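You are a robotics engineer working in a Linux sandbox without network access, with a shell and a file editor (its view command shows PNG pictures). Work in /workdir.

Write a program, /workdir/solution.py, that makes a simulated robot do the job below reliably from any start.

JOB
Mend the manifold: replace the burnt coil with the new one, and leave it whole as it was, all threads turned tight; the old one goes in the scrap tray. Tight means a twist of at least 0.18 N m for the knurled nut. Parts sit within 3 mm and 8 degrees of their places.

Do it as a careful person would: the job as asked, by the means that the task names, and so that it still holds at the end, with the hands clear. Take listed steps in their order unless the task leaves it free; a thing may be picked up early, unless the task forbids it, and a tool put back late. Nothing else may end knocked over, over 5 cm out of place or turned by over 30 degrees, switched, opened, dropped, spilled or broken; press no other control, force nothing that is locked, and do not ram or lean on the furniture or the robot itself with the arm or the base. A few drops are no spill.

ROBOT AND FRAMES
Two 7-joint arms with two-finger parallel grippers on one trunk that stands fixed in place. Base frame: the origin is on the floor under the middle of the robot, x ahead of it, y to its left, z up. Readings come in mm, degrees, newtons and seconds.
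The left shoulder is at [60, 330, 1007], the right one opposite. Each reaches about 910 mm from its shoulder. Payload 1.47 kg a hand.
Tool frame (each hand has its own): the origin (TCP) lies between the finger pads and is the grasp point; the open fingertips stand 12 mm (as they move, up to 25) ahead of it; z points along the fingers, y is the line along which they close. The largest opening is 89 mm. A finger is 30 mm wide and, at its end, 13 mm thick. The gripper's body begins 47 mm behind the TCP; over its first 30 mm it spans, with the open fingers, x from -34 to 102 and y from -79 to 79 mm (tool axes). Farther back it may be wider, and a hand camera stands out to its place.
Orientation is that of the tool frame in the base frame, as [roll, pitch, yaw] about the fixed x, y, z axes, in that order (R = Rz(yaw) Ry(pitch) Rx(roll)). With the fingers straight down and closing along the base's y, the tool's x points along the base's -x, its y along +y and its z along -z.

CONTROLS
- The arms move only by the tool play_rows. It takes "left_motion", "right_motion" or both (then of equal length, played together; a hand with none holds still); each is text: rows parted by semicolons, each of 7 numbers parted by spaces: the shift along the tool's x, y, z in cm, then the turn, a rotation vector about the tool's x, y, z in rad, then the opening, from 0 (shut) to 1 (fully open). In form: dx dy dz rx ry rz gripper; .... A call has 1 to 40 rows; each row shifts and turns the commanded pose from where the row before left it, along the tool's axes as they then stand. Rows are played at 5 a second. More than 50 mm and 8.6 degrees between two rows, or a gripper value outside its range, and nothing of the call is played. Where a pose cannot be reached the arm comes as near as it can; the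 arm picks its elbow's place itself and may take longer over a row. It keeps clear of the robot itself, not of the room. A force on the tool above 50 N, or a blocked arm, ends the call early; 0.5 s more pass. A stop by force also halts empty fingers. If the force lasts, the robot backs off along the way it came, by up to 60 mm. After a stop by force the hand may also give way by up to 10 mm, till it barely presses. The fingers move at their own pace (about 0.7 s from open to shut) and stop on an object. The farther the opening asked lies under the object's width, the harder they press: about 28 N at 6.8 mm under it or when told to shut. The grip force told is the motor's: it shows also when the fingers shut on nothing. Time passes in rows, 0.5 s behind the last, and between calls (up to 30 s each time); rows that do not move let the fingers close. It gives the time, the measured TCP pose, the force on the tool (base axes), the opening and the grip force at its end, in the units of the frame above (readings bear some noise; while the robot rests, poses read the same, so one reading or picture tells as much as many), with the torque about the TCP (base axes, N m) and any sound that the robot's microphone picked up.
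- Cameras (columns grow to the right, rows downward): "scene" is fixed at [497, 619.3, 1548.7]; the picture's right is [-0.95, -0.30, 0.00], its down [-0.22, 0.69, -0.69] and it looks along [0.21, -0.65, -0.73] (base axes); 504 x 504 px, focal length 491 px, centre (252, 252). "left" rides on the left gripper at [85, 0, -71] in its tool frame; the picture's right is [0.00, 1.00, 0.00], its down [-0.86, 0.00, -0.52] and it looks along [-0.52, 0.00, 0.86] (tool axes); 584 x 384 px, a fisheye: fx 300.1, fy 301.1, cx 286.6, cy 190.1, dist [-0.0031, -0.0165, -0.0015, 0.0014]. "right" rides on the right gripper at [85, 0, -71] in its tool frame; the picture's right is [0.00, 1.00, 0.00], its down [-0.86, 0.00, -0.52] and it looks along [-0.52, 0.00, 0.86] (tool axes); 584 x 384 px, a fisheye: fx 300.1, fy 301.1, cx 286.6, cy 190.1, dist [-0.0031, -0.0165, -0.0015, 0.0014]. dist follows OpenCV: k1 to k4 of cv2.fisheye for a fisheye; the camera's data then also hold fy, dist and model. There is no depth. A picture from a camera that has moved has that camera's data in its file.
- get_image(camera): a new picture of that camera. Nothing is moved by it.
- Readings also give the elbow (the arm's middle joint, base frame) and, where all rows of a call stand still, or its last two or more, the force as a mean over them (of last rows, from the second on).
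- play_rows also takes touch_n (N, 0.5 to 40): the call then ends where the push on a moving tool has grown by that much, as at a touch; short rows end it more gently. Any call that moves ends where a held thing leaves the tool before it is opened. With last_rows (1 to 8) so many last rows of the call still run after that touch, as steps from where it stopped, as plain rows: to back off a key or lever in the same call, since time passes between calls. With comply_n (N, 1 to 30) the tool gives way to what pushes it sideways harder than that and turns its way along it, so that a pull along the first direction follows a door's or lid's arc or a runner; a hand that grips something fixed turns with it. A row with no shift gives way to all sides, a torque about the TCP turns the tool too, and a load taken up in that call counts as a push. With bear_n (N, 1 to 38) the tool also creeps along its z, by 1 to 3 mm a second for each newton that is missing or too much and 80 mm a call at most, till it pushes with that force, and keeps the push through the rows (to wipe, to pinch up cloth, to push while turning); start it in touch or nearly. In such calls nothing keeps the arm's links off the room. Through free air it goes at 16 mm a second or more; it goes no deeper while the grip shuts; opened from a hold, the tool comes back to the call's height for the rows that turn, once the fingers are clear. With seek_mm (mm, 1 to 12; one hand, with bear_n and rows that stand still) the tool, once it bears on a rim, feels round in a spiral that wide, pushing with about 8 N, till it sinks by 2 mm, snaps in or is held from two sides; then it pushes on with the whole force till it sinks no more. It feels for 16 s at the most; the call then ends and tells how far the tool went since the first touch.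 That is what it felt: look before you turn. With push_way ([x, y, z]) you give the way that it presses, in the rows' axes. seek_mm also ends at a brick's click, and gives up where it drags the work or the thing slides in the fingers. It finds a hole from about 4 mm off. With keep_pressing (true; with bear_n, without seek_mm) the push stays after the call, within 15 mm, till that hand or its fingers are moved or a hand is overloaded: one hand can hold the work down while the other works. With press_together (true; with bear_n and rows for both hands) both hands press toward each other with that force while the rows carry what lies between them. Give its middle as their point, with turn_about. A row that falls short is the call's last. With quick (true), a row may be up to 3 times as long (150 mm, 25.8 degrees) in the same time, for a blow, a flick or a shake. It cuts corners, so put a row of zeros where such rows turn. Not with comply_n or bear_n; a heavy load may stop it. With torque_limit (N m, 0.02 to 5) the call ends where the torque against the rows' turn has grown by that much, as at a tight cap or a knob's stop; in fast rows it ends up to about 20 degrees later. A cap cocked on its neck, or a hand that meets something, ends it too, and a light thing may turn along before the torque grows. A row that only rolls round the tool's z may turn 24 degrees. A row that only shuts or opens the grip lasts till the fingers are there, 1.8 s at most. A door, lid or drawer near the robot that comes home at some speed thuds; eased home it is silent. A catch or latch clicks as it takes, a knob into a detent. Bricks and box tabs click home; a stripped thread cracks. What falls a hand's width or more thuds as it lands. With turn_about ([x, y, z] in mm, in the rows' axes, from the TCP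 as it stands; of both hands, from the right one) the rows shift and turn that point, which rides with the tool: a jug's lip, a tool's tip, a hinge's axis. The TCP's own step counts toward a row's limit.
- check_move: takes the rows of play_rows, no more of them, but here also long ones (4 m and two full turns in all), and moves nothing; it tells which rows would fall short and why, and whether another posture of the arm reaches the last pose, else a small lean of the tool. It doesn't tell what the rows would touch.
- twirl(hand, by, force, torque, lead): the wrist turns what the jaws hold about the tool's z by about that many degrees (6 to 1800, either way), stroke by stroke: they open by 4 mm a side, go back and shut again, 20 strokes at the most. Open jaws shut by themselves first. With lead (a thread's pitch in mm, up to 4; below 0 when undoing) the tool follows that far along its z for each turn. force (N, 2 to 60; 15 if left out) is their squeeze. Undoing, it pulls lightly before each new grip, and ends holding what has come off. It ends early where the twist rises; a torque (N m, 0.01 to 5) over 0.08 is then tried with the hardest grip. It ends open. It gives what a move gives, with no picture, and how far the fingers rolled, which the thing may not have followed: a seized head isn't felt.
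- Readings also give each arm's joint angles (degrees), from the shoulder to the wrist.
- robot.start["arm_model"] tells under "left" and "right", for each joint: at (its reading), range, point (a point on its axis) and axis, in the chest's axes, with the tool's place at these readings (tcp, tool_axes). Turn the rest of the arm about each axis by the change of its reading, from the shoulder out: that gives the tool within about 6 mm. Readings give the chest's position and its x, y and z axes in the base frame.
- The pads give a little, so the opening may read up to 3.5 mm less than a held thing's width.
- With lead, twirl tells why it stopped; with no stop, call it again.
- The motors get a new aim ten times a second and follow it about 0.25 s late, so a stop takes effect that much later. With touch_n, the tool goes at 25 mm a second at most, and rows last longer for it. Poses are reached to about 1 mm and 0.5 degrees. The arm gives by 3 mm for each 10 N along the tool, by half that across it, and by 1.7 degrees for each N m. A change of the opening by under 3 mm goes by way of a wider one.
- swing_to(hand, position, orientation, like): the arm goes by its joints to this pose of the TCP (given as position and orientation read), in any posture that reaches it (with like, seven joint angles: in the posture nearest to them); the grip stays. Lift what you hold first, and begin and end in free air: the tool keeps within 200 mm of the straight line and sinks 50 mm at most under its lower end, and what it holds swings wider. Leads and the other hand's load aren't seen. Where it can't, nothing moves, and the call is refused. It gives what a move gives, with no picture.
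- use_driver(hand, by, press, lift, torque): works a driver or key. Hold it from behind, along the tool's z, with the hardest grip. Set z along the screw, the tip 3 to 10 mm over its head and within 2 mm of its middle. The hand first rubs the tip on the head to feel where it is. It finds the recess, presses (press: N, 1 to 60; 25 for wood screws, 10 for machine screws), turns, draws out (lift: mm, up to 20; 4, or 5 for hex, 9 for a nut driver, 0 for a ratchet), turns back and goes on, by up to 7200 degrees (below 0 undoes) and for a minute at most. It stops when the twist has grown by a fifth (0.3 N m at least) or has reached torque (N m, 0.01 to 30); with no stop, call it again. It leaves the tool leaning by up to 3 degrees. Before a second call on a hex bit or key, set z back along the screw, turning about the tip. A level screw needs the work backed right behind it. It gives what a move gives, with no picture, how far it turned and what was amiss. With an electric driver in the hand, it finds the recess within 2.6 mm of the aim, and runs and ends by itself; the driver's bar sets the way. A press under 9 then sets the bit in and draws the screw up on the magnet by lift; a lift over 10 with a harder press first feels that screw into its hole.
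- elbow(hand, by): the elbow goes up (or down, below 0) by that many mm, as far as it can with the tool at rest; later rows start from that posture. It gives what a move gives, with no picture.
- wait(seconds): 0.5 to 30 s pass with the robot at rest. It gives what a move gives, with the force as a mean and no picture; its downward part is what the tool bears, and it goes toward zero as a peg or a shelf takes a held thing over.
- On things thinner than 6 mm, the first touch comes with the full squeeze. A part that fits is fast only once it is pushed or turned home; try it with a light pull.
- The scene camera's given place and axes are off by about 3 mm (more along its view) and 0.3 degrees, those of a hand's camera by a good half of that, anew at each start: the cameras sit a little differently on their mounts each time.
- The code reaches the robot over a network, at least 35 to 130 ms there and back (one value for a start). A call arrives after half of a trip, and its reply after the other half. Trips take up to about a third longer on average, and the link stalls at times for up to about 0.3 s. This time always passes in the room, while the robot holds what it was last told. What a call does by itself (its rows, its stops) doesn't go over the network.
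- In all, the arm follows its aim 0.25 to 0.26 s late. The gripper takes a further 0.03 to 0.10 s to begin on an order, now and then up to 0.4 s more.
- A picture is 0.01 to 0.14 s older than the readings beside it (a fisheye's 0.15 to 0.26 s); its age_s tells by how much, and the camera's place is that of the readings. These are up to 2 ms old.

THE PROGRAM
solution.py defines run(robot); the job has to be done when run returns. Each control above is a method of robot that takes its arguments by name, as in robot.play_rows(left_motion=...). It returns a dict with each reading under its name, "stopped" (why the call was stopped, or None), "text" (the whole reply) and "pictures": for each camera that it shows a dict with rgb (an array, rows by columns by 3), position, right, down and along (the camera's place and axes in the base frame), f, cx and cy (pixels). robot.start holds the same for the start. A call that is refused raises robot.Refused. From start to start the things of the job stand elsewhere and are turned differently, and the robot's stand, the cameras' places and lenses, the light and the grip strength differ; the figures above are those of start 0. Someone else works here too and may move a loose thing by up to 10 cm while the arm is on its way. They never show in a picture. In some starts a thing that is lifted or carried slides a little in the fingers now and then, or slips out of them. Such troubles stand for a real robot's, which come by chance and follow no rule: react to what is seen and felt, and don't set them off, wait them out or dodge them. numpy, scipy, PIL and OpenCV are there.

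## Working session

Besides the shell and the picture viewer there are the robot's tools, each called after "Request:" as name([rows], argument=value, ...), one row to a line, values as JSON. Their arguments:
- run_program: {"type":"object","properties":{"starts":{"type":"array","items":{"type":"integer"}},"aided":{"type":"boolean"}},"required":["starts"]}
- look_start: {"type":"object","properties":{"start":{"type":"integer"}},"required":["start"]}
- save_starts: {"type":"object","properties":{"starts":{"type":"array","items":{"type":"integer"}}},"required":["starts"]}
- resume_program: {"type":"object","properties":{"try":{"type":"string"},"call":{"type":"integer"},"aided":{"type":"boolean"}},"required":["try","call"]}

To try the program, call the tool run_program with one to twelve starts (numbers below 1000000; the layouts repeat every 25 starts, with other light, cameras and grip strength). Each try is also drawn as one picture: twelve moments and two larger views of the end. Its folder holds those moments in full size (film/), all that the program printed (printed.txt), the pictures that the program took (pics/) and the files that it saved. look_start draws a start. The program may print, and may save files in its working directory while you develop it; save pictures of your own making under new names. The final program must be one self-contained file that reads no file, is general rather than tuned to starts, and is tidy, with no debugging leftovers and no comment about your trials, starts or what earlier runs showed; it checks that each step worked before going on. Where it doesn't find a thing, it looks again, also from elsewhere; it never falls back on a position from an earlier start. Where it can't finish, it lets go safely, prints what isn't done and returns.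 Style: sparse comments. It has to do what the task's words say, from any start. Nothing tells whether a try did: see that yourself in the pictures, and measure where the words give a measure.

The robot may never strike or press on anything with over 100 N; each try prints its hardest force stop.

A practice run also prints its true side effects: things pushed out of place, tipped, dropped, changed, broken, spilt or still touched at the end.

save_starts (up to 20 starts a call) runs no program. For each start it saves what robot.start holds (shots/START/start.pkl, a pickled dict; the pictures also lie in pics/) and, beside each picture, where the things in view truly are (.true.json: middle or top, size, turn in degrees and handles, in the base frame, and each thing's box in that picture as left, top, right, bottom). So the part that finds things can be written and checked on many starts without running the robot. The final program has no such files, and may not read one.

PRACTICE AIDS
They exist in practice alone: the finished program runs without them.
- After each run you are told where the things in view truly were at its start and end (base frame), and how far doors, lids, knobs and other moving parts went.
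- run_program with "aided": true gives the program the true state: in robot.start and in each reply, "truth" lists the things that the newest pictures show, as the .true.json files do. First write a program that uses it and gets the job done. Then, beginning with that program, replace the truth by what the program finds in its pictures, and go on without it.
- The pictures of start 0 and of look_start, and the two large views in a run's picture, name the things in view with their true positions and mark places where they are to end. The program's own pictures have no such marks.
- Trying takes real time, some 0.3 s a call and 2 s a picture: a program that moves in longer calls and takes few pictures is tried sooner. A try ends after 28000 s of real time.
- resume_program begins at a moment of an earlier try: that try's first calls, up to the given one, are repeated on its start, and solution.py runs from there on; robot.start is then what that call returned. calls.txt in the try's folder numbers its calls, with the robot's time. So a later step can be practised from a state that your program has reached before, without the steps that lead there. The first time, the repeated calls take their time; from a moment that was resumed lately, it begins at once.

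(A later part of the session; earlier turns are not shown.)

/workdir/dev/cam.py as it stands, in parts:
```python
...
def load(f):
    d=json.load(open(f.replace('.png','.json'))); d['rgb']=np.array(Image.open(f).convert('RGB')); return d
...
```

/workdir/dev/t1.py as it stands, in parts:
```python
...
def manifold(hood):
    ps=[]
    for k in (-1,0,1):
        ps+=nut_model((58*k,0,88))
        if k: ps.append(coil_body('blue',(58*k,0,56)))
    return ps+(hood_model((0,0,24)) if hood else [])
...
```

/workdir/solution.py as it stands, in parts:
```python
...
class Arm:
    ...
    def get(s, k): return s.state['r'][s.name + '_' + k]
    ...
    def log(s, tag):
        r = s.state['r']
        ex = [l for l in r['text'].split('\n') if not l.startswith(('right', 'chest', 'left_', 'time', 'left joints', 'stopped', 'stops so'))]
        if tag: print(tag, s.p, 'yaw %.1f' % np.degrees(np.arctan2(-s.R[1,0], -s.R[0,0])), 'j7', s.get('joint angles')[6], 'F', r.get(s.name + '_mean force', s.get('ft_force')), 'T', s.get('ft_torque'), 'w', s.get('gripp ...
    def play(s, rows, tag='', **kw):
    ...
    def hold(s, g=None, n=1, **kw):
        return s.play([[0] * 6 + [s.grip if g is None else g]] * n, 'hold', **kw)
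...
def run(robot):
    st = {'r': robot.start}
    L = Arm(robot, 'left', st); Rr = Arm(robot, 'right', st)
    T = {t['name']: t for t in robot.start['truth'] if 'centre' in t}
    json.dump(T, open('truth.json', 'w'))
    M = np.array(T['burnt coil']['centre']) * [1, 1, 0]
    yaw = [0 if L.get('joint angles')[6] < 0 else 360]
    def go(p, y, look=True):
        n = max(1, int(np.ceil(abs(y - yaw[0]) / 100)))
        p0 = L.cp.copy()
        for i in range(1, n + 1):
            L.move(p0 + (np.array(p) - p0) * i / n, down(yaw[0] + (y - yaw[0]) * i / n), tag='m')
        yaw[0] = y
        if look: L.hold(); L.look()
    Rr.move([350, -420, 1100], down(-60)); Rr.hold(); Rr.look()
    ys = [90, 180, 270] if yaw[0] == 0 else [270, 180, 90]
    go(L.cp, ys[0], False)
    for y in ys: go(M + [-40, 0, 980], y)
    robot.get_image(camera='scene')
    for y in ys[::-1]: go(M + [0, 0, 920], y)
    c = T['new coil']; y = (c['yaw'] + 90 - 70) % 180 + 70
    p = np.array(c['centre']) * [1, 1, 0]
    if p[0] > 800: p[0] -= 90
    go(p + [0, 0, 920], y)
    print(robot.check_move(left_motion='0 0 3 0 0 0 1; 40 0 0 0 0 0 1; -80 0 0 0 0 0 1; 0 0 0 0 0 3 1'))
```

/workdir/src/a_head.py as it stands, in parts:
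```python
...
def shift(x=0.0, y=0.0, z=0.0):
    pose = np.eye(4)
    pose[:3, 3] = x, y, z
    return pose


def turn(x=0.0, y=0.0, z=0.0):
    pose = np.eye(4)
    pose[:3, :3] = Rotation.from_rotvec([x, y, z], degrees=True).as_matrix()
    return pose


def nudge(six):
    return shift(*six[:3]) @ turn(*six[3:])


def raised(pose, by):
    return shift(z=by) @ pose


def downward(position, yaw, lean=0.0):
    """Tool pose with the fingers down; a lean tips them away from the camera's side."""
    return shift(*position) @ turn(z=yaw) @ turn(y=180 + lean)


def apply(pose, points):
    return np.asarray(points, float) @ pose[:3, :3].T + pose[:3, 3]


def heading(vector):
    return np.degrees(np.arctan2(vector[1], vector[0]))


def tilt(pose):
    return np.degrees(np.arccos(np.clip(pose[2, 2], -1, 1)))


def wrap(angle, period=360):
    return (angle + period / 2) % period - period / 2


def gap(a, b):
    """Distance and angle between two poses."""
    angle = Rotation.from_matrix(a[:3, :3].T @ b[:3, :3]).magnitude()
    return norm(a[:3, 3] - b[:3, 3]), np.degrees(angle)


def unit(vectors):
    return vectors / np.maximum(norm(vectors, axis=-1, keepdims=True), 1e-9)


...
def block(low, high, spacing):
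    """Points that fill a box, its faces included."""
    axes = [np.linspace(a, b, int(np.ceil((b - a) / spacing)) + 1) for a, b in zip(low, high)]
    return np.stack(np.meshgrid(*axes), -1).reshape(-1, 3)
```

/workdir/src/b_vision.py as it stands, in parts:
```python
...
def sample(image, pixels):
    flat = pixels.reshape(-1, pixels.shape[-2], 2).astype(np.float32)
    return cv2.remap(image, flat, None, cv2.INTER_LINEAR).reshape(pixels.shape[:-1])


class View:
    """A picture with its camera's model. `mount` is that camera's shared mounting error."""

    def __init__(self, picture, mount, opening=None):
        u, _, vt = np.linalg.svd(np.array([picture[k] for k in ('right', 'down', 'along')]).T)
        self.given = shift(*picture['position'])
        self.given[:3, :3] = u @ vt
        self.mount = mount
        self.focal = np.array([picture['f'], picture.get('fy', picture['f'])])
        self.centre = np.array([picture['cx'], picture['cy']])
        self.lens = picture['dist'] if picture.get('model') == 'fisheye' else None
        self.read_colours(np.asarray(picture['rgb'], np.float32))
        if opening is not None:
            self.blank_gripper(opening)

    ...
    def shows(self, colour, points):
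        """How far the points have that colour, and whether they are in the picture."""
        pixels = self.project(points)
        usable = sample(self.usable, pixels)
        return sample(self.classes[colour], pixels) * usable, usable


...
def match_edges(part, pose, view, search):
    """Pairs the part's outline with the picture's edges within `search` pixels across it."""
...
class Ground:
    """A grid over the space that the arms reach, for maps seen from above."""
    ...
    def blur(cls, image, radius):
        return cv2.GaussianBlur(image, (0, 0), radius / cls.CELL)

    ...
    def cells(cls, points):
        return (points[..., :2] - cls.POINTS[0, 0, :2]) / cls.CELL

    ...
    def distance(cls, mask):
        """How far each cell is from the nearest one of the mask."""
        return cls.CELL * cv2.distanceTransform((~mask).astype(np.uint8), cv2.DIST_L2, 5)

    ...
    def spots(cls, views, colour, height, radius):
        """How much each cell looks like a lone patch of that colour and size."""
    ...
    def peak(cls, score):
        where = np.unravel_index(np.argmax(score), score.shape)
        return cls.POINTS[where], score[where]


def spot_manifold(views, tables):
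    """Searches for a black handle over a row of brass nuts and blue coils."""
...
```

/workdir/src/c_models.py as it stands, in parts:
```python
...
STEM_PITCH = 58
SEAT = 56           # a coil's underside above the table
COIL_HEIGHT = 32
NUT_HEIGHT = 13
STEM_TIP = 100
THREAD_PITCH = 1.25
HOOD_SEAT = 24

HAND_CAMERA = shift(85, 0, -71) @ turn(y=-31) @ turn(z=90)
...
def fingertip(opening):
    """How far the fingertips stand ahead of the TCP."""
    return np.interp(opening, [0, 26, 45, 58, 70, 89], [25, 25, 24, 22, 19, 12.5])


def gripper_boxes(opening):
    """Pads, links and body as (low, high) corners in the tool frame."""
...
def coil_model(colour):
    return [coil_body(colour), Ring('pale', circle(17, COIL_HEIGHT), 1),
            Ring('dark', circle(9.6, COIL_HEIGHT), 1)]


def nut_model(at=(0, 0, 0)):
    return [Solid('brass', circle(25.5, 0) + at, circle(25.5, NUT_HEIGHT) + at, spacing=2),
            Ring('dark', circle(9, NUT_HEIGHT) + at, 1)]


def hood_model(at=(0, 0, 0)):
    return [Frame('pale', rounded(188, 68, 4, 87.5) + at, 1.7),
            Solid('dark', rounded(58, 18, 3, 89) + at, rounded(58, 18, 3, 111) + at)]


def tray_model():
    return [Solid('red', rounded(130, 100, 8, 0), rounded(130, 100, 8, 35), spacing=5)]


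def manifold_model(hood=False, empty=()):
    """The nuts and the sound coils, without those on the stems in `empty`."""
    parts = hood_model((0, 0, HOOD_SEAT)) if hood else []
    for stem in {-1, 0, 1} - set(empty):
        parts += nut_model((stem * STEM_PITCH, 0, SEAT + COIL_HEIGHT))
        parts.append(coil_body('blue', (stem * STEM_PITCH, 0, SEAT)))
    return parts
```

View /workdir/dev/v.png

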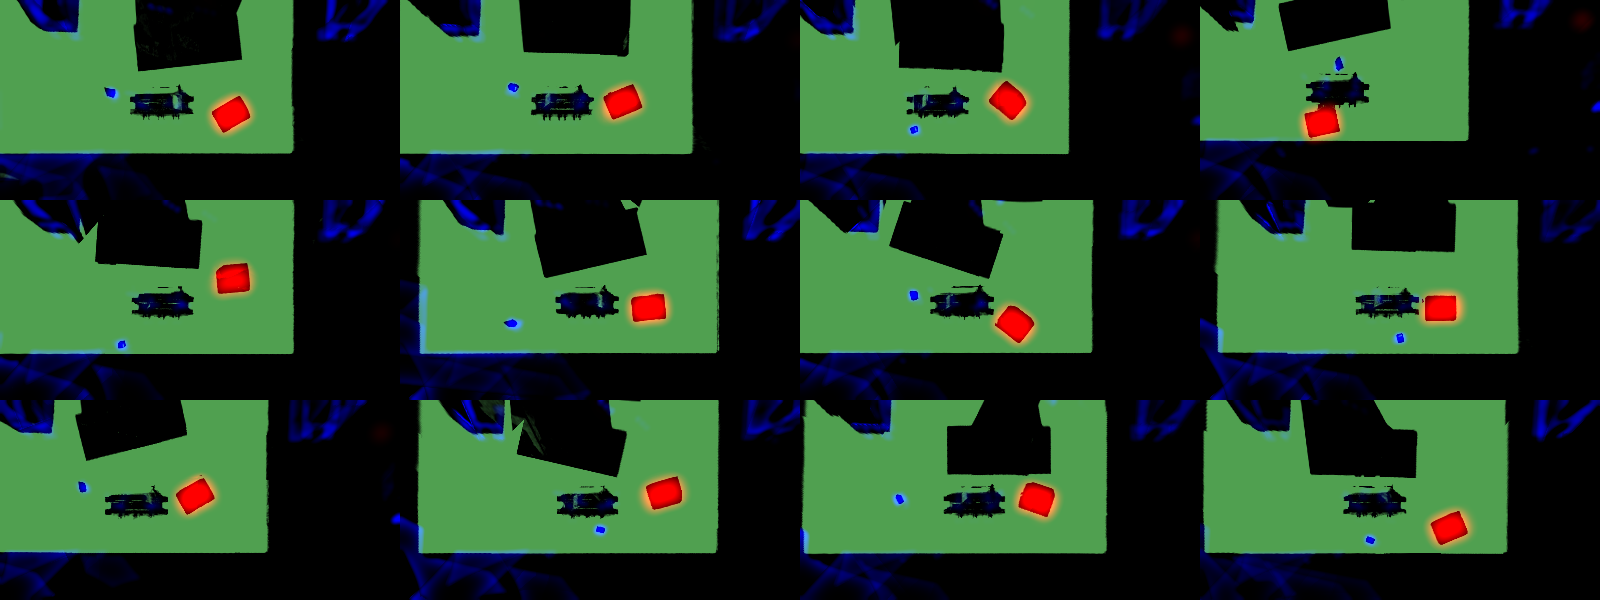

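```bash
cd /workdir; df -h . | tail -1; dev/py -c "
import pickle
st=pickle.load(open('shots/0/start.pkl','rb'))
print(st.keys()); print(st['arm_model']['left']['range']); print(st['pictures']['left'].keys()); print(st['text'][:1500])"; head -c 1500 runs/013_start0/calls.txt; grep -h -o "stopped in row.\{0,400\}" runs/00[4-9]*/printed.txt | head -5; grep -h -i "reach" runs/014*/printed.txt | head -3; tail -c 1200 runs/012_start0/printed.txt; cat dev/e9.py
```

```text
/dev/vda        252G  1.6G   80G   2% /
dict_keys(['stopped', 'text', 'time', 'left_position', 'left_orientation', 'left_ft_force', 'left_ft_torque', 'left_gripper_width', 'left_grasp_force', 'left_joint angles', 'left_elbow', 'right_position', 'right_orientation', 'right_ft_force', 'right_ft_torque', 'right_gripper_width', 'right_grasp_force', 'right_joint angles', 'right_elbow', 'chest position', 'chest axes', 'pictures', 'arm_model'])
[[-175.0, 175.0], [-116.0, 118.0], [-175.0, 175.0], [-3.0, 181.0], [-175.0, 175.0], [-95.0, 178.0], [-175.0, 175.0]]
dict_keys(['position', 'right', 'down', 'along', 'f', 'cx', 'cy', 'fy', 'dist', 'model', 'age_s', 'rgb'])
time: 0.0
left_position: [348.0, 179.6, 1128.5]
left_orientation: [-180.0, 0.0, 180.0]
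left_ft_force: [-0.2, -1.0, 1.1]
left_ft_torque: [0.01, 0.0, 0.0]
left_gripper_width: 88.7
left_grasp_force: 0.0
left_joint angles: [56.1, -30.5, -19.6, 116.6, -9.8, 92.4, -141.4]
left_elbow: [12.6, 428.7, 1283.7]
right_position: [484.9, -97.6, 1063.6]
right_orientation: [-180.0, 0.0, 179.9]
right_ft_force: [0.2, 0.3, -0.1]
right_ft_torque: [0.01, -0.02, 0.01]
right_gripper_width: 88.8
right_grasp_force: 0.0
right_joint angles: [25.0, 0.9, 3.7, 100.0, -0.1, 79.1, -151.2]
right_elbow: [110.6, -303.9, 1298.0]
chest position: [-0.0, 0.0, 1006.9]
chest axes: [[1.0, 0.0, 0.0], [0.0, 1.0, 0.0], [0.0, 0.0, 1.0]]
1 3.0 s play_rows
2 4.2 s play_rows
3 5.1 s play_rows
4 7.1 s play_rows
5 8.0 s play_rows
6 9.0 s play_rows
7 10.8 s play_rows
8 11.5 s play_rows
9 12.6 s play_rows
10 14.1 s play_rows
11 14.9 s play_rows
12 16.0 s play_rows
13 17.4 s play_rows
14 18.2 s play_rows
15 19.3 s play_rows
16 20.7 s play_rows
17 21.5 s play_rows
18 22.5 s play_rows
19 23.9 s play_rows
20 24.8 s play_rows
21 25.8 s play_rows
22 27.2 s play_rows
23 28.0 s play_rows
24 29.0 s play_rows
25 30.4 s play_rows
26 31.3 s play_rows
27 32.7 s play_rows
28 35.2 s play_rows
29 35.4 s get_image
30 37.2 s play_rows
31 38.0 s play_rows
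32 38.1 s get_image
33 39.4 s play_rows
34 40.6 s play_rows
35 40.7 s get_image
36 42.3 s play_rows
37 43.6 s play_rows
38 46.2 s play_rows
39 47.4 s play_rows
40 47.5 s get_image
41 51.0 s play_rows
42 51.0 s get_image
43 52.9 s play_rows
44 54.4 s play_rows
45 55.4 s play_rows
46 56.4 s play_rows
47 56.5 s get_image
48 59.3 s play_rows
49 59.4 s get_image
50 61.2 s play_rows
51 61.4 s get_image
52 62.4 s play_rows
53 63.1 s play_rows
54 63.3 s get_image
55 65.2 s play_rows
56 66.5 s play_rows
57 67.6 s play_rows
58 70.6 s play_rows
59 71.4 s play_rows
60 71.5 s get_image
61 72.8 s play_rows
62 74.0 s play_rows
63 75.0 s play_rows
64 76.2 s wait
65 77.8 s play_rows
66 78.7 s play_rows
67 79.5 s play_rows
68 80.4 s play_rows
69 81.2 s play_rows
70 82.0 s play_rows
71 82.9 s play_rows
72 83.7 s play_rows
73 84.7 s play_rows
74 85.5 s play_rows
75 87.7 s play_rows
76 88.5 s play_rows
stopped in row 1 (left hand): the force on the tool changed by as much as was asked; the commanded pose now lies on the row's line, as far along as the tool got t 7.2
stopped in row 1 (left hand): the force on the tool changed by as much as was asked; the commanded pose now lies on the row's line, as far along as the tool got t 10.8
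stopped in row 1 (left hand): the force on the tool changed by as much as was asked; the commanded pose now lies on the row's line, as far along as the tool got t 14.3
stopped in row 1 (left hand): the force on the tool changed by as much as was asked; the commanded pose now lies on the row's line, as far along as the tool got t 17.6
stopped in row 1 (left hand): the force on the tool changed by as much as was asked; the commanded pose now lies on the row's line, as far along as the tool got t 20.9
{'stopped': None, 'text': 'left hand would fall short: row 2, 3 (row 2: the arm is stretched; short by 352.0 mm and 0.0 degrees; another posture of the arm reaches the last pose)', 'left hand would fall short': 'row 2, 3 (row 2: the arm is stretched; short by 352.0 mm and 0.0 degrees; another posture of the arm reaches the last pose)', 'truth': [{'name': 'coil', 'centre': [675.0, 208.0, 812.0], 'size': [26.0, 34.0, 32.0], 'yaw': -90.0, 'tilt': 0, 'foot_top_z': [796.0, 828.0]}, {'name': 'new coil', 'centre': [724.0, 350.0, 756.0], 'size': [26.0, 34.0, 32.0], 'yaw': 73.0, 'tilt': 0, 'foot_top_z': [740.0, 772.0]}, {'name': 'coil', 'centre': [675.0, 92.0, 812.0], 'size': [26.0, 34.0, 32.0], 'yaw': -90.0, 'tilt': 0, 'foot_top_z': [796.0, 828.0]}, {'name': 'clear hood', 'centre': [675.0, 150.0, 819.0], 'size': [191.0, 71.0, 111.0], 'yaw': -90.0, 'tilt': 0, 'foot_top_z': [764.0, 875.0]}, {'name': 'knurled nut', 'centre': [675.0, 208.0, 834.0], 'size': [26.0, 26.0, 13.0], 'yaw': -90.0, 'tilt': 0, 'foot_top_z': [828.0, 841.0]}, {'name': 'knurled nut', 'centre': [675.0, 150.0, 834.0], 'size': [26.0, 26.0, 13.0], 'yaw': -90.0, 'tilt': 0, 'foot_top_z': [828.0, 841.0]}, {'name': 'knurled nut', 'centre': [675.0, 92.0, 834.0], 'size': [26.0, 26.0, 13.0], 'yaw': -90.0, 'tilt': 0, 'foot_top_z':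 [828.0, 841.0]}, {'name': 'burnt coil', 'centre': [675.0, 150.0, 812.0], 'size': [26.0, 34.0, 32.0], 'yaw': -90.0, 'tilt': 0, 'foot_top_z': [796.0, 828.0]}, {'name': 'scrap tray', 'top': [638.0, -126.0, 744.0], 'size': [116.0, 86.0], 'yaw': -60.0}, {'name': 'leaflet', 'centre': [926.0, 45.0, 873.0], 'size': [420.0, 193.0, 265.0], 'yaw': -84.0, 'tilt': 0, 'foot_top_z': [740.0, 1005.0]}, {'name': 'packet of rings', 'centre': [1070.0, 550.0, 766.0], 'size': [70.0, 95.0, 45.0], 'yaw': -95.0, 'tilt': 0, 'foot_top_z': [744.0, 789.0]}, {'name': 'small parts bin', 'centre': [1060.0, 550.0, 782.0], 'size': [138.0, 180.0, 85.0], 'yaw': -92.0, 'tilt': 0, 'foot_top_z': [740.0, 825.0]}], 'pictures': {}}
{'stopped': None, 'text': 'left hand would fall short: row 3, 4 (row 3: the arm is stretched; short by 328.0 mm and 0.0 degrees; no clear posture reaches the last pose from here)', 'left hand would fall short': 'row 3, 4 (row 3: the arm is stretched; short by 328.0 mm and 0.0 degrees; no clear posture reaches the last pose from here)', 'truth': [{'name': 'coil', 'centre': [675.0, 208.0, 812.0], 'size': [26.0, 34.0, 32.0], 'yaw': -90.0, 'tilt': 0, 'foot_top_z': [796.0, 828.0]}, {'name': 'new coil', 'centre': [746.0, 341.0, 756.0], 'size': [26.0, 34.0, 32.0], 'yaw': 162.0, 'tilt': 0, 'foot_top_z': [740.0, 772.0]}, {'name': 'coil', 'centre': [675.0, 92.0, 812.0], 'size': [26.0, 34.0, 32.0], 'yaw': -90.0, 'tilt': 0, 'foot_top_z': [796.0, 828.0]}, {'name': 'clear hood', 'centre': [675.0, 150.0, 819.0], 'size': [191.0, 71.0, 111.0], 'yaw': -90.0, 'tilt': 0, 'foot_top_z': [764.0, 875.0]}, {'name': 'knurled nut', 'centre': [675.0, 208.0, 834.0], 'size': [26.0, 26.0, 13.0], 'yaw': -90.0, 'tilt': 0, 'foot_top_z': [828.0, 841.0]}, {'name': 'knurled nut', 'centre': [675.0, 150.0, 834.0], 'size':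 [26.0, 26.0, 13.0], 'yaw': -90.0, 'tilt': 0, 'foot_top_z': [828.0, 841.0]}, {'name': 'knurled nut', 'centre': [675.0, 92.0, 834.0], 'size': [26.0, 26.0, 13.0], 'yaw': -90.0, 'tilt': 0, 'foot_top_z': [828.0, 841.0]}, {'name': 'burnt coil', 'centre': [675.0, 150.0, 812.0], 'size': [26.0, 34.0, 32.0], 'yaw': -90.0, 'tilt': 0, 'foot_top_z': [796.0, 828.0]}, {'name': 'scrap tray', 'top': [690.0, -92.0, 744.0], 'size': [116.0, 86.0], 'yaw': -67.0}, {'name': 'leaflet', 'centre': [977.0, 92.0, 873.0], 'size': [420.0, 193.0, 265.0], 'yaw': -91.0, 'tilt': 0, 'foot_top_z': [740.0, 1005.0]}, {'name': 'small parts bin', 'centre': [1060.0, 550.0, 782.0], 'size': [138.0, 180.0, 85.0], 'yaw': -92.0, 'tilt': 0, 'foot_top_z': [740.0, 825.0]}], 'pictures': {}}
{'stopped': None, 'text': 'left hand would fall short: row 2, 4 (row 2: the arm is stretched; short by 35.0 mm and 0.0 degrees; another posture of the arm reaches the last pose)', 'left hand would fall short': 'row 2, 4 (row 2: the arm is stretched; short by 35.0 mm and 0.0 degrees; another posture of the arm reaches the last pose)', 'truth': [{'name': 'coil', 'centre': [675.0, 308.0, 812.0], 'size': [26.0, 34.0, 32.0], 'yaw': -90.0, 'tilt': 0, 'foot_top_z': [796.0, 828.0]}, {'name': 'new coil', 'centre': [579.0, 341.0, 756.0], 'size': [26.0, 34.0, 32.0], 'yaw': 17.0, 'tilt': 0, 'foot_top_z': [740.0, 772.0]}, {'name': 'coil', 'centre': [675.0, 192.0, 812.0], 'size': [26.0, 34.0, 32.0], 'yaw': -90.0, 'tilt': 0, 'foot_top_z': [796.0, 828.0]}, {'name': 'clear hood', 'centre': [675.0, 250.0, 819.0], 'size': [191.0, 71.0, 111.0], 'yaw': -90.0, 'tilt': 0, 'foot_top_z': [764.0, 875.0]}, {'name': 'knurled nut', 'centre': [675.0, 308.0, 834.0], 'size': [26.0, 26.0, 13.0], 'yaw': -90.0, 'tilt': 0, 'foot_top_z': [828.0, 841.0]}, {'name': 'knurled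 nut', 'centre': [675.0, 250.0, 834.0], 'size': [26.0, 26.0, 13.0], 'yaw': -90.0, 'tilt': 0, 'foot_top_z': [828.0, 841.0]}, {'name': 'knurled nut', 'centre': [675.0, 192.0, 834.0], 'size': [26.0, 26.0, 13.0], 'yaw': -90.0, 'tilt': 0, 'foot_top_z': [828.0, 841.0]}, {'name': 'burnt coil', 'centre': [675.0, 250.0, 812.0], 'size': [26.0, 34.0, 32.0], 'yaw': -90.0, 'tilt': 0, 'foot_top_z': [796.0, 828.0]}, {'name': 'scrap tray', 'top': [693.0, -29.0, 744.0], 'size': [116.0, 86.0], 'yaw': -130.0}, {'name': 'leaflet', 'centre': [912.0, 197.0, 873.0], 'size': [420.0, 193.0, 265.0], 'yaw': -92.0, 'tilt': 0, 'foot_top_z': [740.0, 1005.0]}, {'name': 'scrap tray', 'centre': [693.0, -29.0, 757.0], 'size': [130.0, 100.0, 35.0], 'yaw': -130.0, 'tilt': 0, 'foot_top_z': [740.0, 775.0]}], 'pictures': {}}
pped in row 13 : TOUCH 
   TRUTH [('clear hood', [726.0, 151.0, 820.0], -90.0, 0)]
(2, 0)
touch [725.7 151.2 881.8] yaw 89.8 j7 -59.9 F [-1.1, 0.1, -2.4] T [0.0, 0.03, 0.04] w 17.9 28.2 t 457.8 stopped in row 12 : TOUCH 
   TRUTH [('clear hood', [726.0, 149.0, 820.0], -90.0, 0)]
(4, 0)
touch [729.9 150.3 887.7] yaw 89.8 j7 -61.0 F [0.3, 0.1, -0.9] T [-0.04, -0.03, -0.03] w 17.9 27.3 t 462.1 stopped in row 10 : TOUCH 
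   TRUTH [('clear hood', [730.0, 149.0, 825.0], -90.0, 0)]
touch [725.4 150.8 881.8] yaw 89.8 j7 -60.1 F [-0.2, -0.1, -1.2] T [0.02, 0.04, 0.02] w 17.9 28.3 t 467.1 stopped in row 13 : TOUCH 
   TRUTH [('clear hood', [725.0, 149.0, 820.0], -90.0, 0)]
touch [726.3 150.6 882.2] yaw 89.9 j7 -60.3 F [-1.3, 0.6, -1.5] T [0.05, 0.14, 0.07] w 17.9 27.8 t 469.5 stopped in row 8 : TOUCH 
touch [722.9 150.  882.9] yaw 90.0 j7 -59.1 F [0.8, 1.6, -2.4] T [0.18, -0.14, -0.04] w 17.9 28.6 t 472.8 stopped in row 13 : TOUCH 
touch [724.4 153.3 882.3] yaw 90.0 j7 -59.9 F [-0.1, -1.1, -2.3] T [-0.1, 0.0, -0.02] w 17.9 27.3 t 476.9 stopped in row 12 : TOUCH 
touch [724.4 150.7 881.9] yaw 90.0 j7 -59.7 F [-0.3, 0.9, -1.4] T [0.05, 0.0, 0.02] w 17.9 27.9 t 479.7 stopped in row 11 : TOUCH 
def steps(L, d, n):
    for i in range(n):
        L.play([[0, 0, 0, 0, 0, -np.radians(d), L.grip]])
        r = L.robot.get_image(camera='left')
        t = [t['yaw'] for t in r['truth'] if t['name'] == 'knurled nut' and abs(t['centre'][1] - 150) < 5]
        print('  yaw %.1f' % np.degrees(np.arctan2(-L.R[1,0], -L.R[0,0])), 'nut', t, 'tz', L.get('ft_torque')[2], 'w', L.get('gripper_width'))
def run(robot):
    st = {'r': robot.wait(seconds=0.5)}
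    L = Arm(robot, 'left', st)
    M = np.array([725, 150, 0.])
    L.grip = 0
    L.roll(-290, -1.25 * 290 / 360, torque_limit=0.12)
    steps(L, 0, 1)
    steps(L, -3, 8)
    print('regrip'); L.hold(.42); L.hold(0)
    steps(L, -2, 5)
    print('back'); L.hold(.42); L.hold(0)
    steps(L, 3, 12)
    L.hold(.42)
    r = robot.twirl(hand='left', by=200, torque=0.25, lead=1.25, force=30); st['r'] = r; L.sync(); L.log('twirl'); L.grip = .42
    steps(L, 0, 1)
    L.hold(0)
    steps(L, -2, 5)
```

```bash
cd /workdir; sed -i 's/a lean tips them away from the camera.s side\./a lean tips them toward the camera'"'"'s side./' src/a_head.py
cat >> src/c_models.py <<'E'


class Thing:
    """A loose thing: its looks, its bulk, how it is gripped and where it was last seen."""

    def __init__(self, name, parts, boxes, mark, contact=None, grips=(), square=False):
        self.name, self.parts = name, parts
        self.boxes = [(np.array(low, float), np.array(high, float)) for low, high in boxes]
        self.points = np.vstack([block(low, high, 13) for low, high in self.boxes])
        self.radius = norm(self.points[:, :2], axis=1).max()
        self.mark = mark            # colour, height and radius of what is seen from afar
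        self.contact = contact      # height at which the pads meet it
        self.grips = grips          # tool yaw against the thing, width, cost
        self.square = square        # it has to be held without a lean
        self.pose = None
        self.held = None            # its pose in the tool frame


def make_coil(name, colour):
    grips = [(90, 26, 0), (270, 26, 0), (0, 34, 6), (180, 34, 6)]
    return Thing(name, coil_model(colour), [((-13, -17, 0), (13, 17, COIL_HEIGHT))],
                 (colour, 20, 18), 24, grips)


def make_nut():
    return Thing('nut', nut_model(), [((-13, -13, 0), (13, 13, NUT_HEIGHT))], ('brass', 8, 13),
                 12.5, [(yaw, 26, 0) for yaw in range(0, 360, 20)], square=True)


def make_hood():
    boxes = [((-95.5, -35.5, 0), (95.5, 35.5, HOOD_ROOF)), ((-29, -9, HOOD_ROOF), (29, 9, 111))]
    return Thing('hood', hood_model(), boxes, ('dark', 100, 14), 103,
                 [(0, 18, 0), (180, 18, 0)], square=True)


def make_tray():
    walls = [((-65, -50, 0), (65, -43, 35)), ((-65, 43, 0), (65, 50, 35)),
             ((-65, -50, 0), (-58, 50, 35)), ((58, -50, 0), (65, 50, 35))]
    return Thing('tray', tray_model(), walls, ('red', 20, 55))
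E
sed -i 's/^HOOD_SEAT = 24/HOOD_SEAT = 24\nHOOD_ROOF = 89\nTRAY_FLOOR = 4/' src/c_models.py
cat >> src/b_vision.py <<'E'


def best_fit(parts, guesses, views, spread, pivot=None):
    """Fits the most promising of many first guesses."""
    def promise(pose):
        pairs = filter(None, [match_edges(part, pose, view, 5) for part in parts for view in views])
        hits = np.concatenate([strength * np.exp(-(offset / 4) ** 2) for *_, strength, offset in pairs])
        return hits.sum() / max(len(hits), 20)

    leading = sorted(guesses, key=promise)[-3:]
    return max((fit(parts, pose, views, spread, pivot=pivot) for pose in leading), key=lambda f: f[1])
E
cat > src/d_arm.py <<'E'


# Arms

class Trouble(Exception):
    """A step went wrong in a way that may be mended."""


class Arm:
    """One arm with its hand and camera. `aim` follows the pose that the rows have commanded."""
    FULL = 88.7

    def __init__(self, robot, name, readings):
        self.robot, self.name, self.readings = robot, name, readings
        self.side = 1 if name == 'left' else -1
        self.shoulder = np.array([60, 330 * self.side, 1007])
        self.home = downward((350, 420 * self.side, 1100), 75 * self.side)
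        self.mount = np.zeros(6)
        self.grip = min(self.opening / self.FULL, 1)
        self.load = None
        self.aim, self.samples = self.pose, 1

    def read(self, key):
        return self.readings[f'{self.name}_{key}']

    @property
    def pose(self):
        pose = shift(*self.read('position'))
        pose[:3, :3] = Rotation.from_euler('xyz', self.read('orientation'), degrees=True).as_matrix()
        return pose

    @property
    def opening(self):
        return self.read('gripper_width')

    @property
    def wrist(self):
        """The last joint's angle, growing with the hand's yaw."""
        return self.side * self.read('joint angles')[6]

    def bearing(self, pose):
        return heading(pose[:3, 3] - 247 * pose[:3, 2] - self.shoulder)

    def twist(self, pose):
        """About what `wrist` would be at that pose."""
        return wrap(heading(pose[:3, 1]) + 90 - self.bearing(pose))

    def spare(self, pose):
        """The reach that is left at that pose."""
        out = pose[:3, 3] - 247 * pose[:3, 2] - self.shoulder
        axial = out @ pose[:3, 2]
        return 648 - np.hypot(axial, norm(out - axial * pose[:3, 2]) - 76)

    def reaches(self, pose, rise=0):
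        return abs(self.twist(pose)) < 125 and min(self.spare(pose), self.spare(raised(pose, rise))) > 4

    def way(self, start, goal, step=35):
        """Poses along a straight line; the hand turns the way that its wrist allows."""
        def yaw(pose):
            return self.wrist + wrap(self.twist(pose) - self.wrist) + self.bearing(pose)

        swing = self.twist(goal) + self.bearing(goal) - yaw(start)
        if gap(start, goal)[1] < 20:
            swing = 0
        rest = Rotation.from_matrix((inv(turn(z=swing) @ start) @ goal)[:3, :3]).as_rotvec(degrees=True)
        count = int(max(gap(start, goal)[0] / step, (abs(swing) + norm(rest)) / 8.4)) + 1
        poses = []
        for t in np.arange(1, count + 1) / count:
            poses.append(turn(z=swing * t) @ start @ turn(*rest * t))
            poses[-1][:3, 3] = (1 - t) * start[:3, 3] + t * goal[:3, 3]
        return poses

    def play(self, poses, **options):
        """Goes through the poses; tells whether a stop that was asked for ended the way."""
        for first in range(0, len(poses), 40):
            rows = []
            for pose in poses[first:first + 40]:
                step, self.aim = inv(self.aim) @ pose, pose
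                row = [*step[:3, 3] / 10, *Rotation.from_matrix(step[:3, :3]).as_rotvec(), self.grip]
                rows.append(' '.join(f'{value:.5f}' for value in row))
            reply = self.robot.play_rows(**{f'{self.name}_motion': '; '.join(rows)}, **options)
            self.readings.update(reply)
            stop = reply['stopped'] or ''
            astray = gap(self.aim, self.pose)[0] > 8 or 'out of reach' in reply['text']
            if stop or astray or 'bear_n' in options:
                self.aim, self.samples = self.pose, 1
            if self.load and ('left the tool' in stop or self.opening < 10):
                thing, self.load = self.load, None
                thing.pose, thing.held = self.pose @ thing.held, None
                raise Trouble(f'the {thing.name} slipped out of the fingers')
            if 'asked' in stop:
                return True
            if (stop or astray) and 'bear_n' not in options:
                raise Trouble(f'the {self.name} arm was held up: {stop or "out of reach"}')
        return False

    def follow(self, poses):
        """Moves through free air, which also shows where `aim` truly is."""
        self.play(poses)
        self.samples = min(self.samples + 1, 5)
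        error = inv(self.aim) @ self.pose
        six = np.r_[error[:3, 3], Rotation.from_matrix(error[:3, :3]).as_rotvec(degrees=True)]
        self.aim = self.aim @ nudge(six / self.samples)

    def move(self, goal, step=35):
        self.follow(self.way(self.aim, goal, step))

    def rise(self, by, step=20):
        self.move(raised(self.aim, by), step)

    def probe(self, by, force=3.0):
        """Goes straight up (down, below 0) until a touch; tells whether there was one."""
        start, samples = self.aim, self.samples
        touched = self.play(self.way(start, raised(start, by), 4), touch_n=force)
        if touched:
            self.aim, self.samples = raised(start, self.pose[2, 3] - start[2, 3]), min(samples, 2)
        return touched

    def roll(self, angle, rise=0.0, pace=23, **options):
        """Turns the hand about its fingers' axis; positive is anticlockwise from above."""
        count = int(abs(angle) / pace) + 1
        steps = np.arange(1, count + 1) / count
        return self.play([self.aim @ shift(z=-rise * t) @ turn(z=-angle * t) for t in steps], **options)

    def open(self, width):
        self.load, self.grip = None, min(width / self.FULL, 1)
        self.play([self.aim])

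    def shut(self):
        self.grip = 0
        self.play([self.aim])
        return self.opening

    def torque(self, samples=4):
        """The mean twist against a clockwise turn."""
        values = [self.read('ft_torque')[2]]
        while len(values) < samples:
            self.readings.update(self.robot.wait(seconds=0.5))
            values.append(self.read('ft_torque')[2])
        return np.mean(values)

    def look(self):
        self.play([self.aim])
        picture = self.robot.get_image(camera=self.name)['pictures'][self.name]
        return View(picture, self.mount, self.opening)
E
cat > src/e_bench.py <<'E'


# The bench: where things are, and how to get at them

ON_TABLE = [15, 15, 0, 0, 0, 20]
IN_HAND = [8, 0.7, 8, 0.7, 8, 1.5]
HOVER = 70


class Bench:
    def __init__(self, robot):
        self.robot = robot
        readings = dict(robot.start)
        self.arms = [Arm(robot, name, readings) for name in ('left', 'right')]
        self.hood, self.nut, self.tray = make_hood(), make_nut(), make_tray()
        self.old, self.new = make_coil('burnt coil', 'brown'), make_coil('new coil', 'blue')
        self.things = [self.hood, self.nut, self.tray, self.old, self.new]
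        self.manifold = self.mat = self.surface = self.room = None
        self.fixed = []

    @property
    def table(self):
        return self.manifold[2, 3]

    def other(self, arm):
        return self.arms[arm is self.arms[0]]

    def scene(self):
        return View(self.robot.get_image(camera='scene')['pictures']['scene'], np.zeros(6))

    def footprint(self, pose, half_length, half_width):
        local = apply(inv(pose), Ground.POINTS)
        return (np.abs(local[..., 0]) < half_length) & (np.abs(local[..., 1]) < half_width)

    def map_table(self, views):
        """Marks the bare mat; whatever else lies on or behind it counts as tall."""
        seen = np.max([Ground.colour(view, 'mat', self.table)[0] for view in views], axis=0) > 0.5
        self.mat = Ground.blur(seen.astype(np.float32), 4) > 0.5
        known = self.mat | self.footprint(self.manifold, 130, 75)
        known |= Ground.distance(Ground.spots(views, 'red', self.table + 20, 55) > 0.3) < 15
        self.surface = Ground.distance(Ground.distance(known) > 30) > 30
        low = self.surface | (~np.maximum.accumulate(self.surface, 1) & self.surface.any(1)[:, None])
        self.room = Ground.distance(~low) - Ground.distance(low)

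    def obstacles(self, ignored):
        boxes = [(self.manifold, np.array(low), np.array(high)) for low, high in self.fixed]
        for thing in self.things:
            if thing.pose is not None and thing.held is None and thing not in ignored:
                boxes += [(thing.pose, low, high) for low, high in thing.boxes]
        return boxes

    def clearance(self, points, ignored=()):
        height = points[:, 2] - self.table
        room = sample(self.room, Ground.cells(points)[None])[0] + 0.3 * np.maximum(height - 100, 0)
        least = np.where(height < 300, room, 99).min()
        for pose, low, high in self.obstacles(ignored):
            local = apply(inv(pose), points)
            out = np.maximum(low - local, local - high)
            least = min(least, (norm(np.maximum(out, 0), axis=1) + np.minimum(out.max(1), 0)).min())
        return least

    @staticmethod
    def hand_points(opening, load=None):
        points = [block(low, high, 9 if high[0] < 50 else 25) for low, high in gripper_boxes(opening)]
        return np.vstack(points + ([apply(load.held, load.points)] if load else []))

    def travel(self, arm, goal):
        """Goes to the goal over whatever is between, no higher than it takes."""
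        hand = self.hand_points(arm.opening, arm.load)
        options = []
        for height in np.arange(min(arm.aim[2, 3], goal[2, 3]), self.table + 400, 6):
            first, last = (raised(pose, max(height - pose[2, 3], 0)) for pose in (arm.aim, goal))
            if options and min(arm.spare(first), arm.spare(last)) < 2:
                break
            way = [first] + arm.way(first, last, 20)
            options.append((min(self.clearance(apply(pose, hand)) for pose in way), first, last))
            if options[-1][0] > 18:
                break
        _, first, last = max(options, key=lambda option: option[0])
        poses = arm.way(first, last)
        if gap(arm.aim, first)[0] > 1:
            poses = arm.way(arm.aim, first, 25) + [first] + poses
        if gap(last, goal)[0] > 1:
            poses += [last] + arm.way(last, goal, 25)
        arm.follow(poses)

    def go_home(self, arm):
        if gap(arm.aim, arm.home)[0] > 30:
            self.travel(arm, arm.home)

    # Finding things

    def find(self, thing, views, around=None):
        """Looks for a thing that stands on the table; tells whether it was found."""
        colour, height, radius = thing.mark
        score = Ground.spots(views, colour, self.table + height, radius)
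        score *= (Ground.distance(self.surface) < 10) & ~self.footprint(self.manifold, 100, 45)
        if around is not None:
            score *= norm(Ground.POINTS[..., :2] - around[:2, 3], axis=-1) < 170
        found = []
        for _ in range(5):
            point, strength = Ground.peak(score)
            if strength < 0.12:
                break
            score *= norm(Ground.POINTS - point, axis=-1) > 2 * radius
            guesses = [shift(*point[:2], self.table) @ turn(z=yaw) for yaw in range(0, 180, 10)]
            found.append(best_fit(thing.parts, guesses, views, ON_TABLE))
        pose, share = max(found, key=lambda item: item[1], default=(None, 0))
        if share > 0.4:
            thing.pose = pose
        return share > 0.4

    def sight(self, arm, thing):
        """Looks from where the hand is; tells how far the thing is from where it was thought."""
        view, before = arm.look(), thing.pose
        if tilt(before) < 1 and before[2, 3] < self.table + HOOD_SEAT + 1:
            pose, share = fit(thing.parts, before, [view], ON_TABLE)
            if share > 0.55:
                thing.pose = pose
                return gap(before, pose)[0]
        if self.find(thing, [view], before):
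            return gap(before, thing.pose)[0]
        return None

    def outlooks(self, arm, around):
        """Poses from which the hand's camera sees the table near that place."""
        for height in (240, 300):
            out = around[:3, 3] - arm.shoulder
            point = arm.shoulder + unit(out * [1, 1, 0]) * min(norm(out[:2]) - 40, 630)
            for twist in sorted((-100, 0, 100), key=lambda twist: twist * np.sign(arm.wrist or 1))[::-1]:
                yield downward((*point[:2], self.table + height), heading(out) + 180 + twist)

    def search(self, arm, thing):
        """Looks for a thing from one place after another."""
        last = self.manifold if thing.pose is None else thing.pose
        thing.pose = None
        views = [self.scene()]
        for around in (last, self.manifold @ shift(250), self.manifold @ shift(-250)):
            for pose in list(self.outlooks(arm, around))[:3]:
                self.travel(arm, pose)
                views.append(arm.look())
                if self.find(thing, views[-1:]) or self.find(thing, views):
                    return
        raise Trouble(f'the {thing.name} is nowhere to be seen')

    def check_hold(self, arm):
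        """Sees where the load sits in the fingers now; tells how far it has slid."""
        thing, view = arm.load, arm.look()
        tool = arm.pose
        before = tool @ thing.held
        pad = tool @ shift(z=14)
        guesses = [pad @ shift(x, 0, z) @ turn(y=pitch) @ inv(pad) @ before
                   for x in range(-12, 13, 4) for z in range(-12, 13, 4) for pitch in (-10, 0, 10)]
        pose, share = fit(thing.parts, before, [view], IN_HAND, (4, 3, 2), pivot=pad)
        if share < 0.7:
            slid, slid_share = best_fit(thing.parts, guesses, [view], IN_HAND, pad)
            if slid_share > share + 0.05:
                pose, share = slid, slid_share
        if share < 0.3:
            return 0
        thing.held = inv(tool) @ pose
        return norm(apply(pose, thing.points) - apply(before, thing.points), axis=1).max()

    # Picking up and putting down

    def best(self, arm, options, opening, ignored=(), rise=HOVER):
        """Of (tool pose, cost, ...) options, the cheapest one in reach and with room for the hand."""
        hand = self.hand_points(opening)
        rated = []
        for option in options:
            tool, cost = option[:2]
            if arm.reaches(tool, rise):
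                room = self.clearance(apply(tool, hand), ignored)
                cost += 0.02 * abs(arm.twist(tool) - arm.wrist) + 0.02 * abs(arm.twist(tool))
                rated += [(cost - 2 * min(room, 18), option)] * bool(room > 2)
        return min(rated, key=lambda item: item[0], default=(0, None))[1]

    def plan_grasp(self, arm, thing, leans):
        options = []
        for yaw, width, cost in thing.grips:
            for lean in leans:
                tool = thing.pose @ downward((0, 0, thing.contact), yaw, lean) @ shift(z=-14)
                if thing is self.hood:
                    tool = tool @ shift(5)      # both ends of its rim then show in the picture
                tips = apply(tool, [(x, 0, fingertip(width)) for x in (-15, 15)])
                tool = raised(tool, max(thing.pose[2, 3] + 1.5 - tips[:, 2].min(), 0))
                options.append((tool, cost + 0.4 * abs(lean), width))
        return self.best(arm, options, 50, [thing])

    def grasp(self, arm, thing, tool, width):
        """Comes down on the thing from above and takes hold."""
        arm.move(raised(tool, 32))
        if arm.probe(-32) and arm.pose[2, 3] > tool[2, 3] + 2.5:
            raise Trouble(f'the fingers met something on the way to the {thing.name}')
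        if thing.pose[2, 3] < self.table + 1:
            moved = self.sight(arm, thing)
            if moved is None or moved > 4:
                raise Trouble(f'the {thing.name} is no longer between the fingers')
        if abs(arm.shut() - width) > 4:
            raise Trouble(f'the fingers missed the {thing.name}')
        thing.held = inv(arm.pose) @ thing.pose
        thing.held[1, 3] = 0
        arm.load = thing

    def pick(self, arm, thing, leans):
        arm.open(50)
        for _ in range(5):
            plan = self.plan_grasp(arm, thing, leans)
            if plan is None:
                raise Trouble(f'the {thing.name} cannot be got at')
            self.travel(arm, raised(plan[0], HOVER))
            moved = self.sight(arm, thing)
            if moved is None:
                self.search(arm, thing)
                continue
            plan = self.plan_grasp(arm, thing, leans)
            if plan and max(gap(arm.aim, raised(plan[0], HOVER))) < 15:
                return self.grasp(arm, thing, plan[0], plan[2])
        raise Trouble(f'the {thing.name} was not found at rest')

    def fetch(self, arm, thing):
        """Takes a thing in that hand; one that lies awkwardly is first brought nearer."""
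        if thing.pose is None:
            self.search(arm, thing)
        any_lean = range(0, 41, 5)
        leans = [0] if thing.square else any_lean
        if not self.plan_grasp(arm, thing, leans):
            helper = arm if self.plan_grasp(arm, thing, any_lean) else self.other(arm)
            self.go_home(self.other(helper))
            self.pick(helper, thing, any_lean)
            self.park(helper, arm)
        self.go_home(self.other(arm))
        self.pick(arm, thing, leans)

    def lowered(self, tool, thing, floor):
        """That tool pose, raised or sunk so that the held thing rests on the floor."""
        return raised(tool, floor - apply(tool @ thing.held, thing.points)[:, 2].min())

    def release(self, arm, rise=HOVER):
        thing = arm.load
        pose = arm.pose @ thing.held
        floor = apply(pose, thing.points)[:, 2].min()
        thing.pose, thing.held = shift(*pose[:2, 3], floor) @ turn(z=heading(pose[:3, 0])), None
        arm.open(arm.opening + 16)
        arm.rise(rise)

    def set_down(self, arm, tool, floor):
        """Lowers the load from over that tool pose until it stands, and lets go."""
        thing = arm.load
        self.travel(arm, raised(self.lowered(tool, thing, floor), 22))
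        touched = arm.probe(-40)
        self.check_hold(arm)
        if not touched or abs(self.lowered(arm.pose, thing, floor)[2, 3] - arm.pose[2, 3]) > 8:
            raise Trouble(f'the {thing.name} did not come to stand')
        self.release(arm)
        thing.pose[2, 3] = floor

    def park(self, arm, taker=None):
        """Puts the load on a free part of the mat, where the taker's hand can get it back."""
        thing, taker = arm.load, taker or arm
        busy = self.footprint(self.manifold, 125, 70)
        for other in self.things:
            if other is not thing and other.pose is not None:
                busy |= norm(Ground.POINTS[..., :2] - other.pose[:2, 3], axis=-1) < other.radius
        edge, others = Ground.distance(~self.surface) - thing.radius, Ground.distance(busy) - thing.radius
        wanted = 100 if thing is self.hood else 70
        score = np.minimum(np.minimum(edge + wanted - 50, self.room - thing.radius), others)
        score = np.where((edge > 10) & (others > 20), np.minimum(score, wanted), -999)
        score = score - 0.15 * norm(Ground.POINTS[..., :2] - arm.aim[:2, 3], axis=-1)
        for hand in (arm, taker):
            score[norm(Ground.POINTS[..., :2] - hand.shoulder[:2], axis=-1) > 670] = -999
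        for _ in range(20):
            point, value = Ground.peak(score)
            if value < -900:
                break
            score[norm(Ground.POINTS - point, axis=-1) < 25] = -999
            yaw = heading((arm.aim @ thing.held)[:3, 0])
            options = [(shift(*point[:2], self.table) @ turn(z=yaw + by) @ inv(thing.held), 0.1 * abs(by))
                       for by in range(-180, 180, 15)]
            plan = self.best(arm, options, 50)
            if plan:
                return self.set_down(arm, plan[0], self.table)
        raise Trouble(f'there is no room for the {thing.name}')
E
cat > src/f_job.py <<'E'


# The job

WRIST_LIMIT = 148
TIGHT = 0.25


class Job(Bench):
    def __init__(self, robot):
        super().__init__(robot)
        self.arm = self.stem = None

    def place(self, height):
        return self.manifold @ shift(self.stem * STEM_PITCH, 0, height)

    def views_round(self, point, height):
        """Pictures from over the point, with the hand turned three ways."""
        views = []
        middle = heading(self.manifold[:3, 1])
        poses = [downward((*point[:2], self.table + height), middle + by) for by in range(0, 360, 90)]
        poses = sorted((pose for pose in poses if abs(self.arm.twist(pose)) < 135), key=self.arm.twist)
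        for pose in poses[::-1] if self.arm.wrist > 0 else poses:
            self.arm.move(pose) if self.room is None else self.travel(self.arm, pose)
            views.append(self.arm.look())
        return views

    def first_views(self):
        """The pictures of the start and then, for as long as is asked, others."""
        pictures = self.robot.start['pictures']
        views = [View(pictures['scene'], np.zeros(6))]
        views += [View(pictures[arm.name], arm.mount, arm.opening) for arm in self.arms]
        yield views
        for y in (400, 200):
            for arm in self.arms:
                arm.move(downward((420, y * arm.side, 1120), 60 * arm.side))
                views.append(arm.look())
            yield views + [self.scene()]

    def survey(self):
        for views in self.first_views():
            self.manifold, score = spot_manifold(views, range(680, 801, 20))
            if score < 0.35:
                continue
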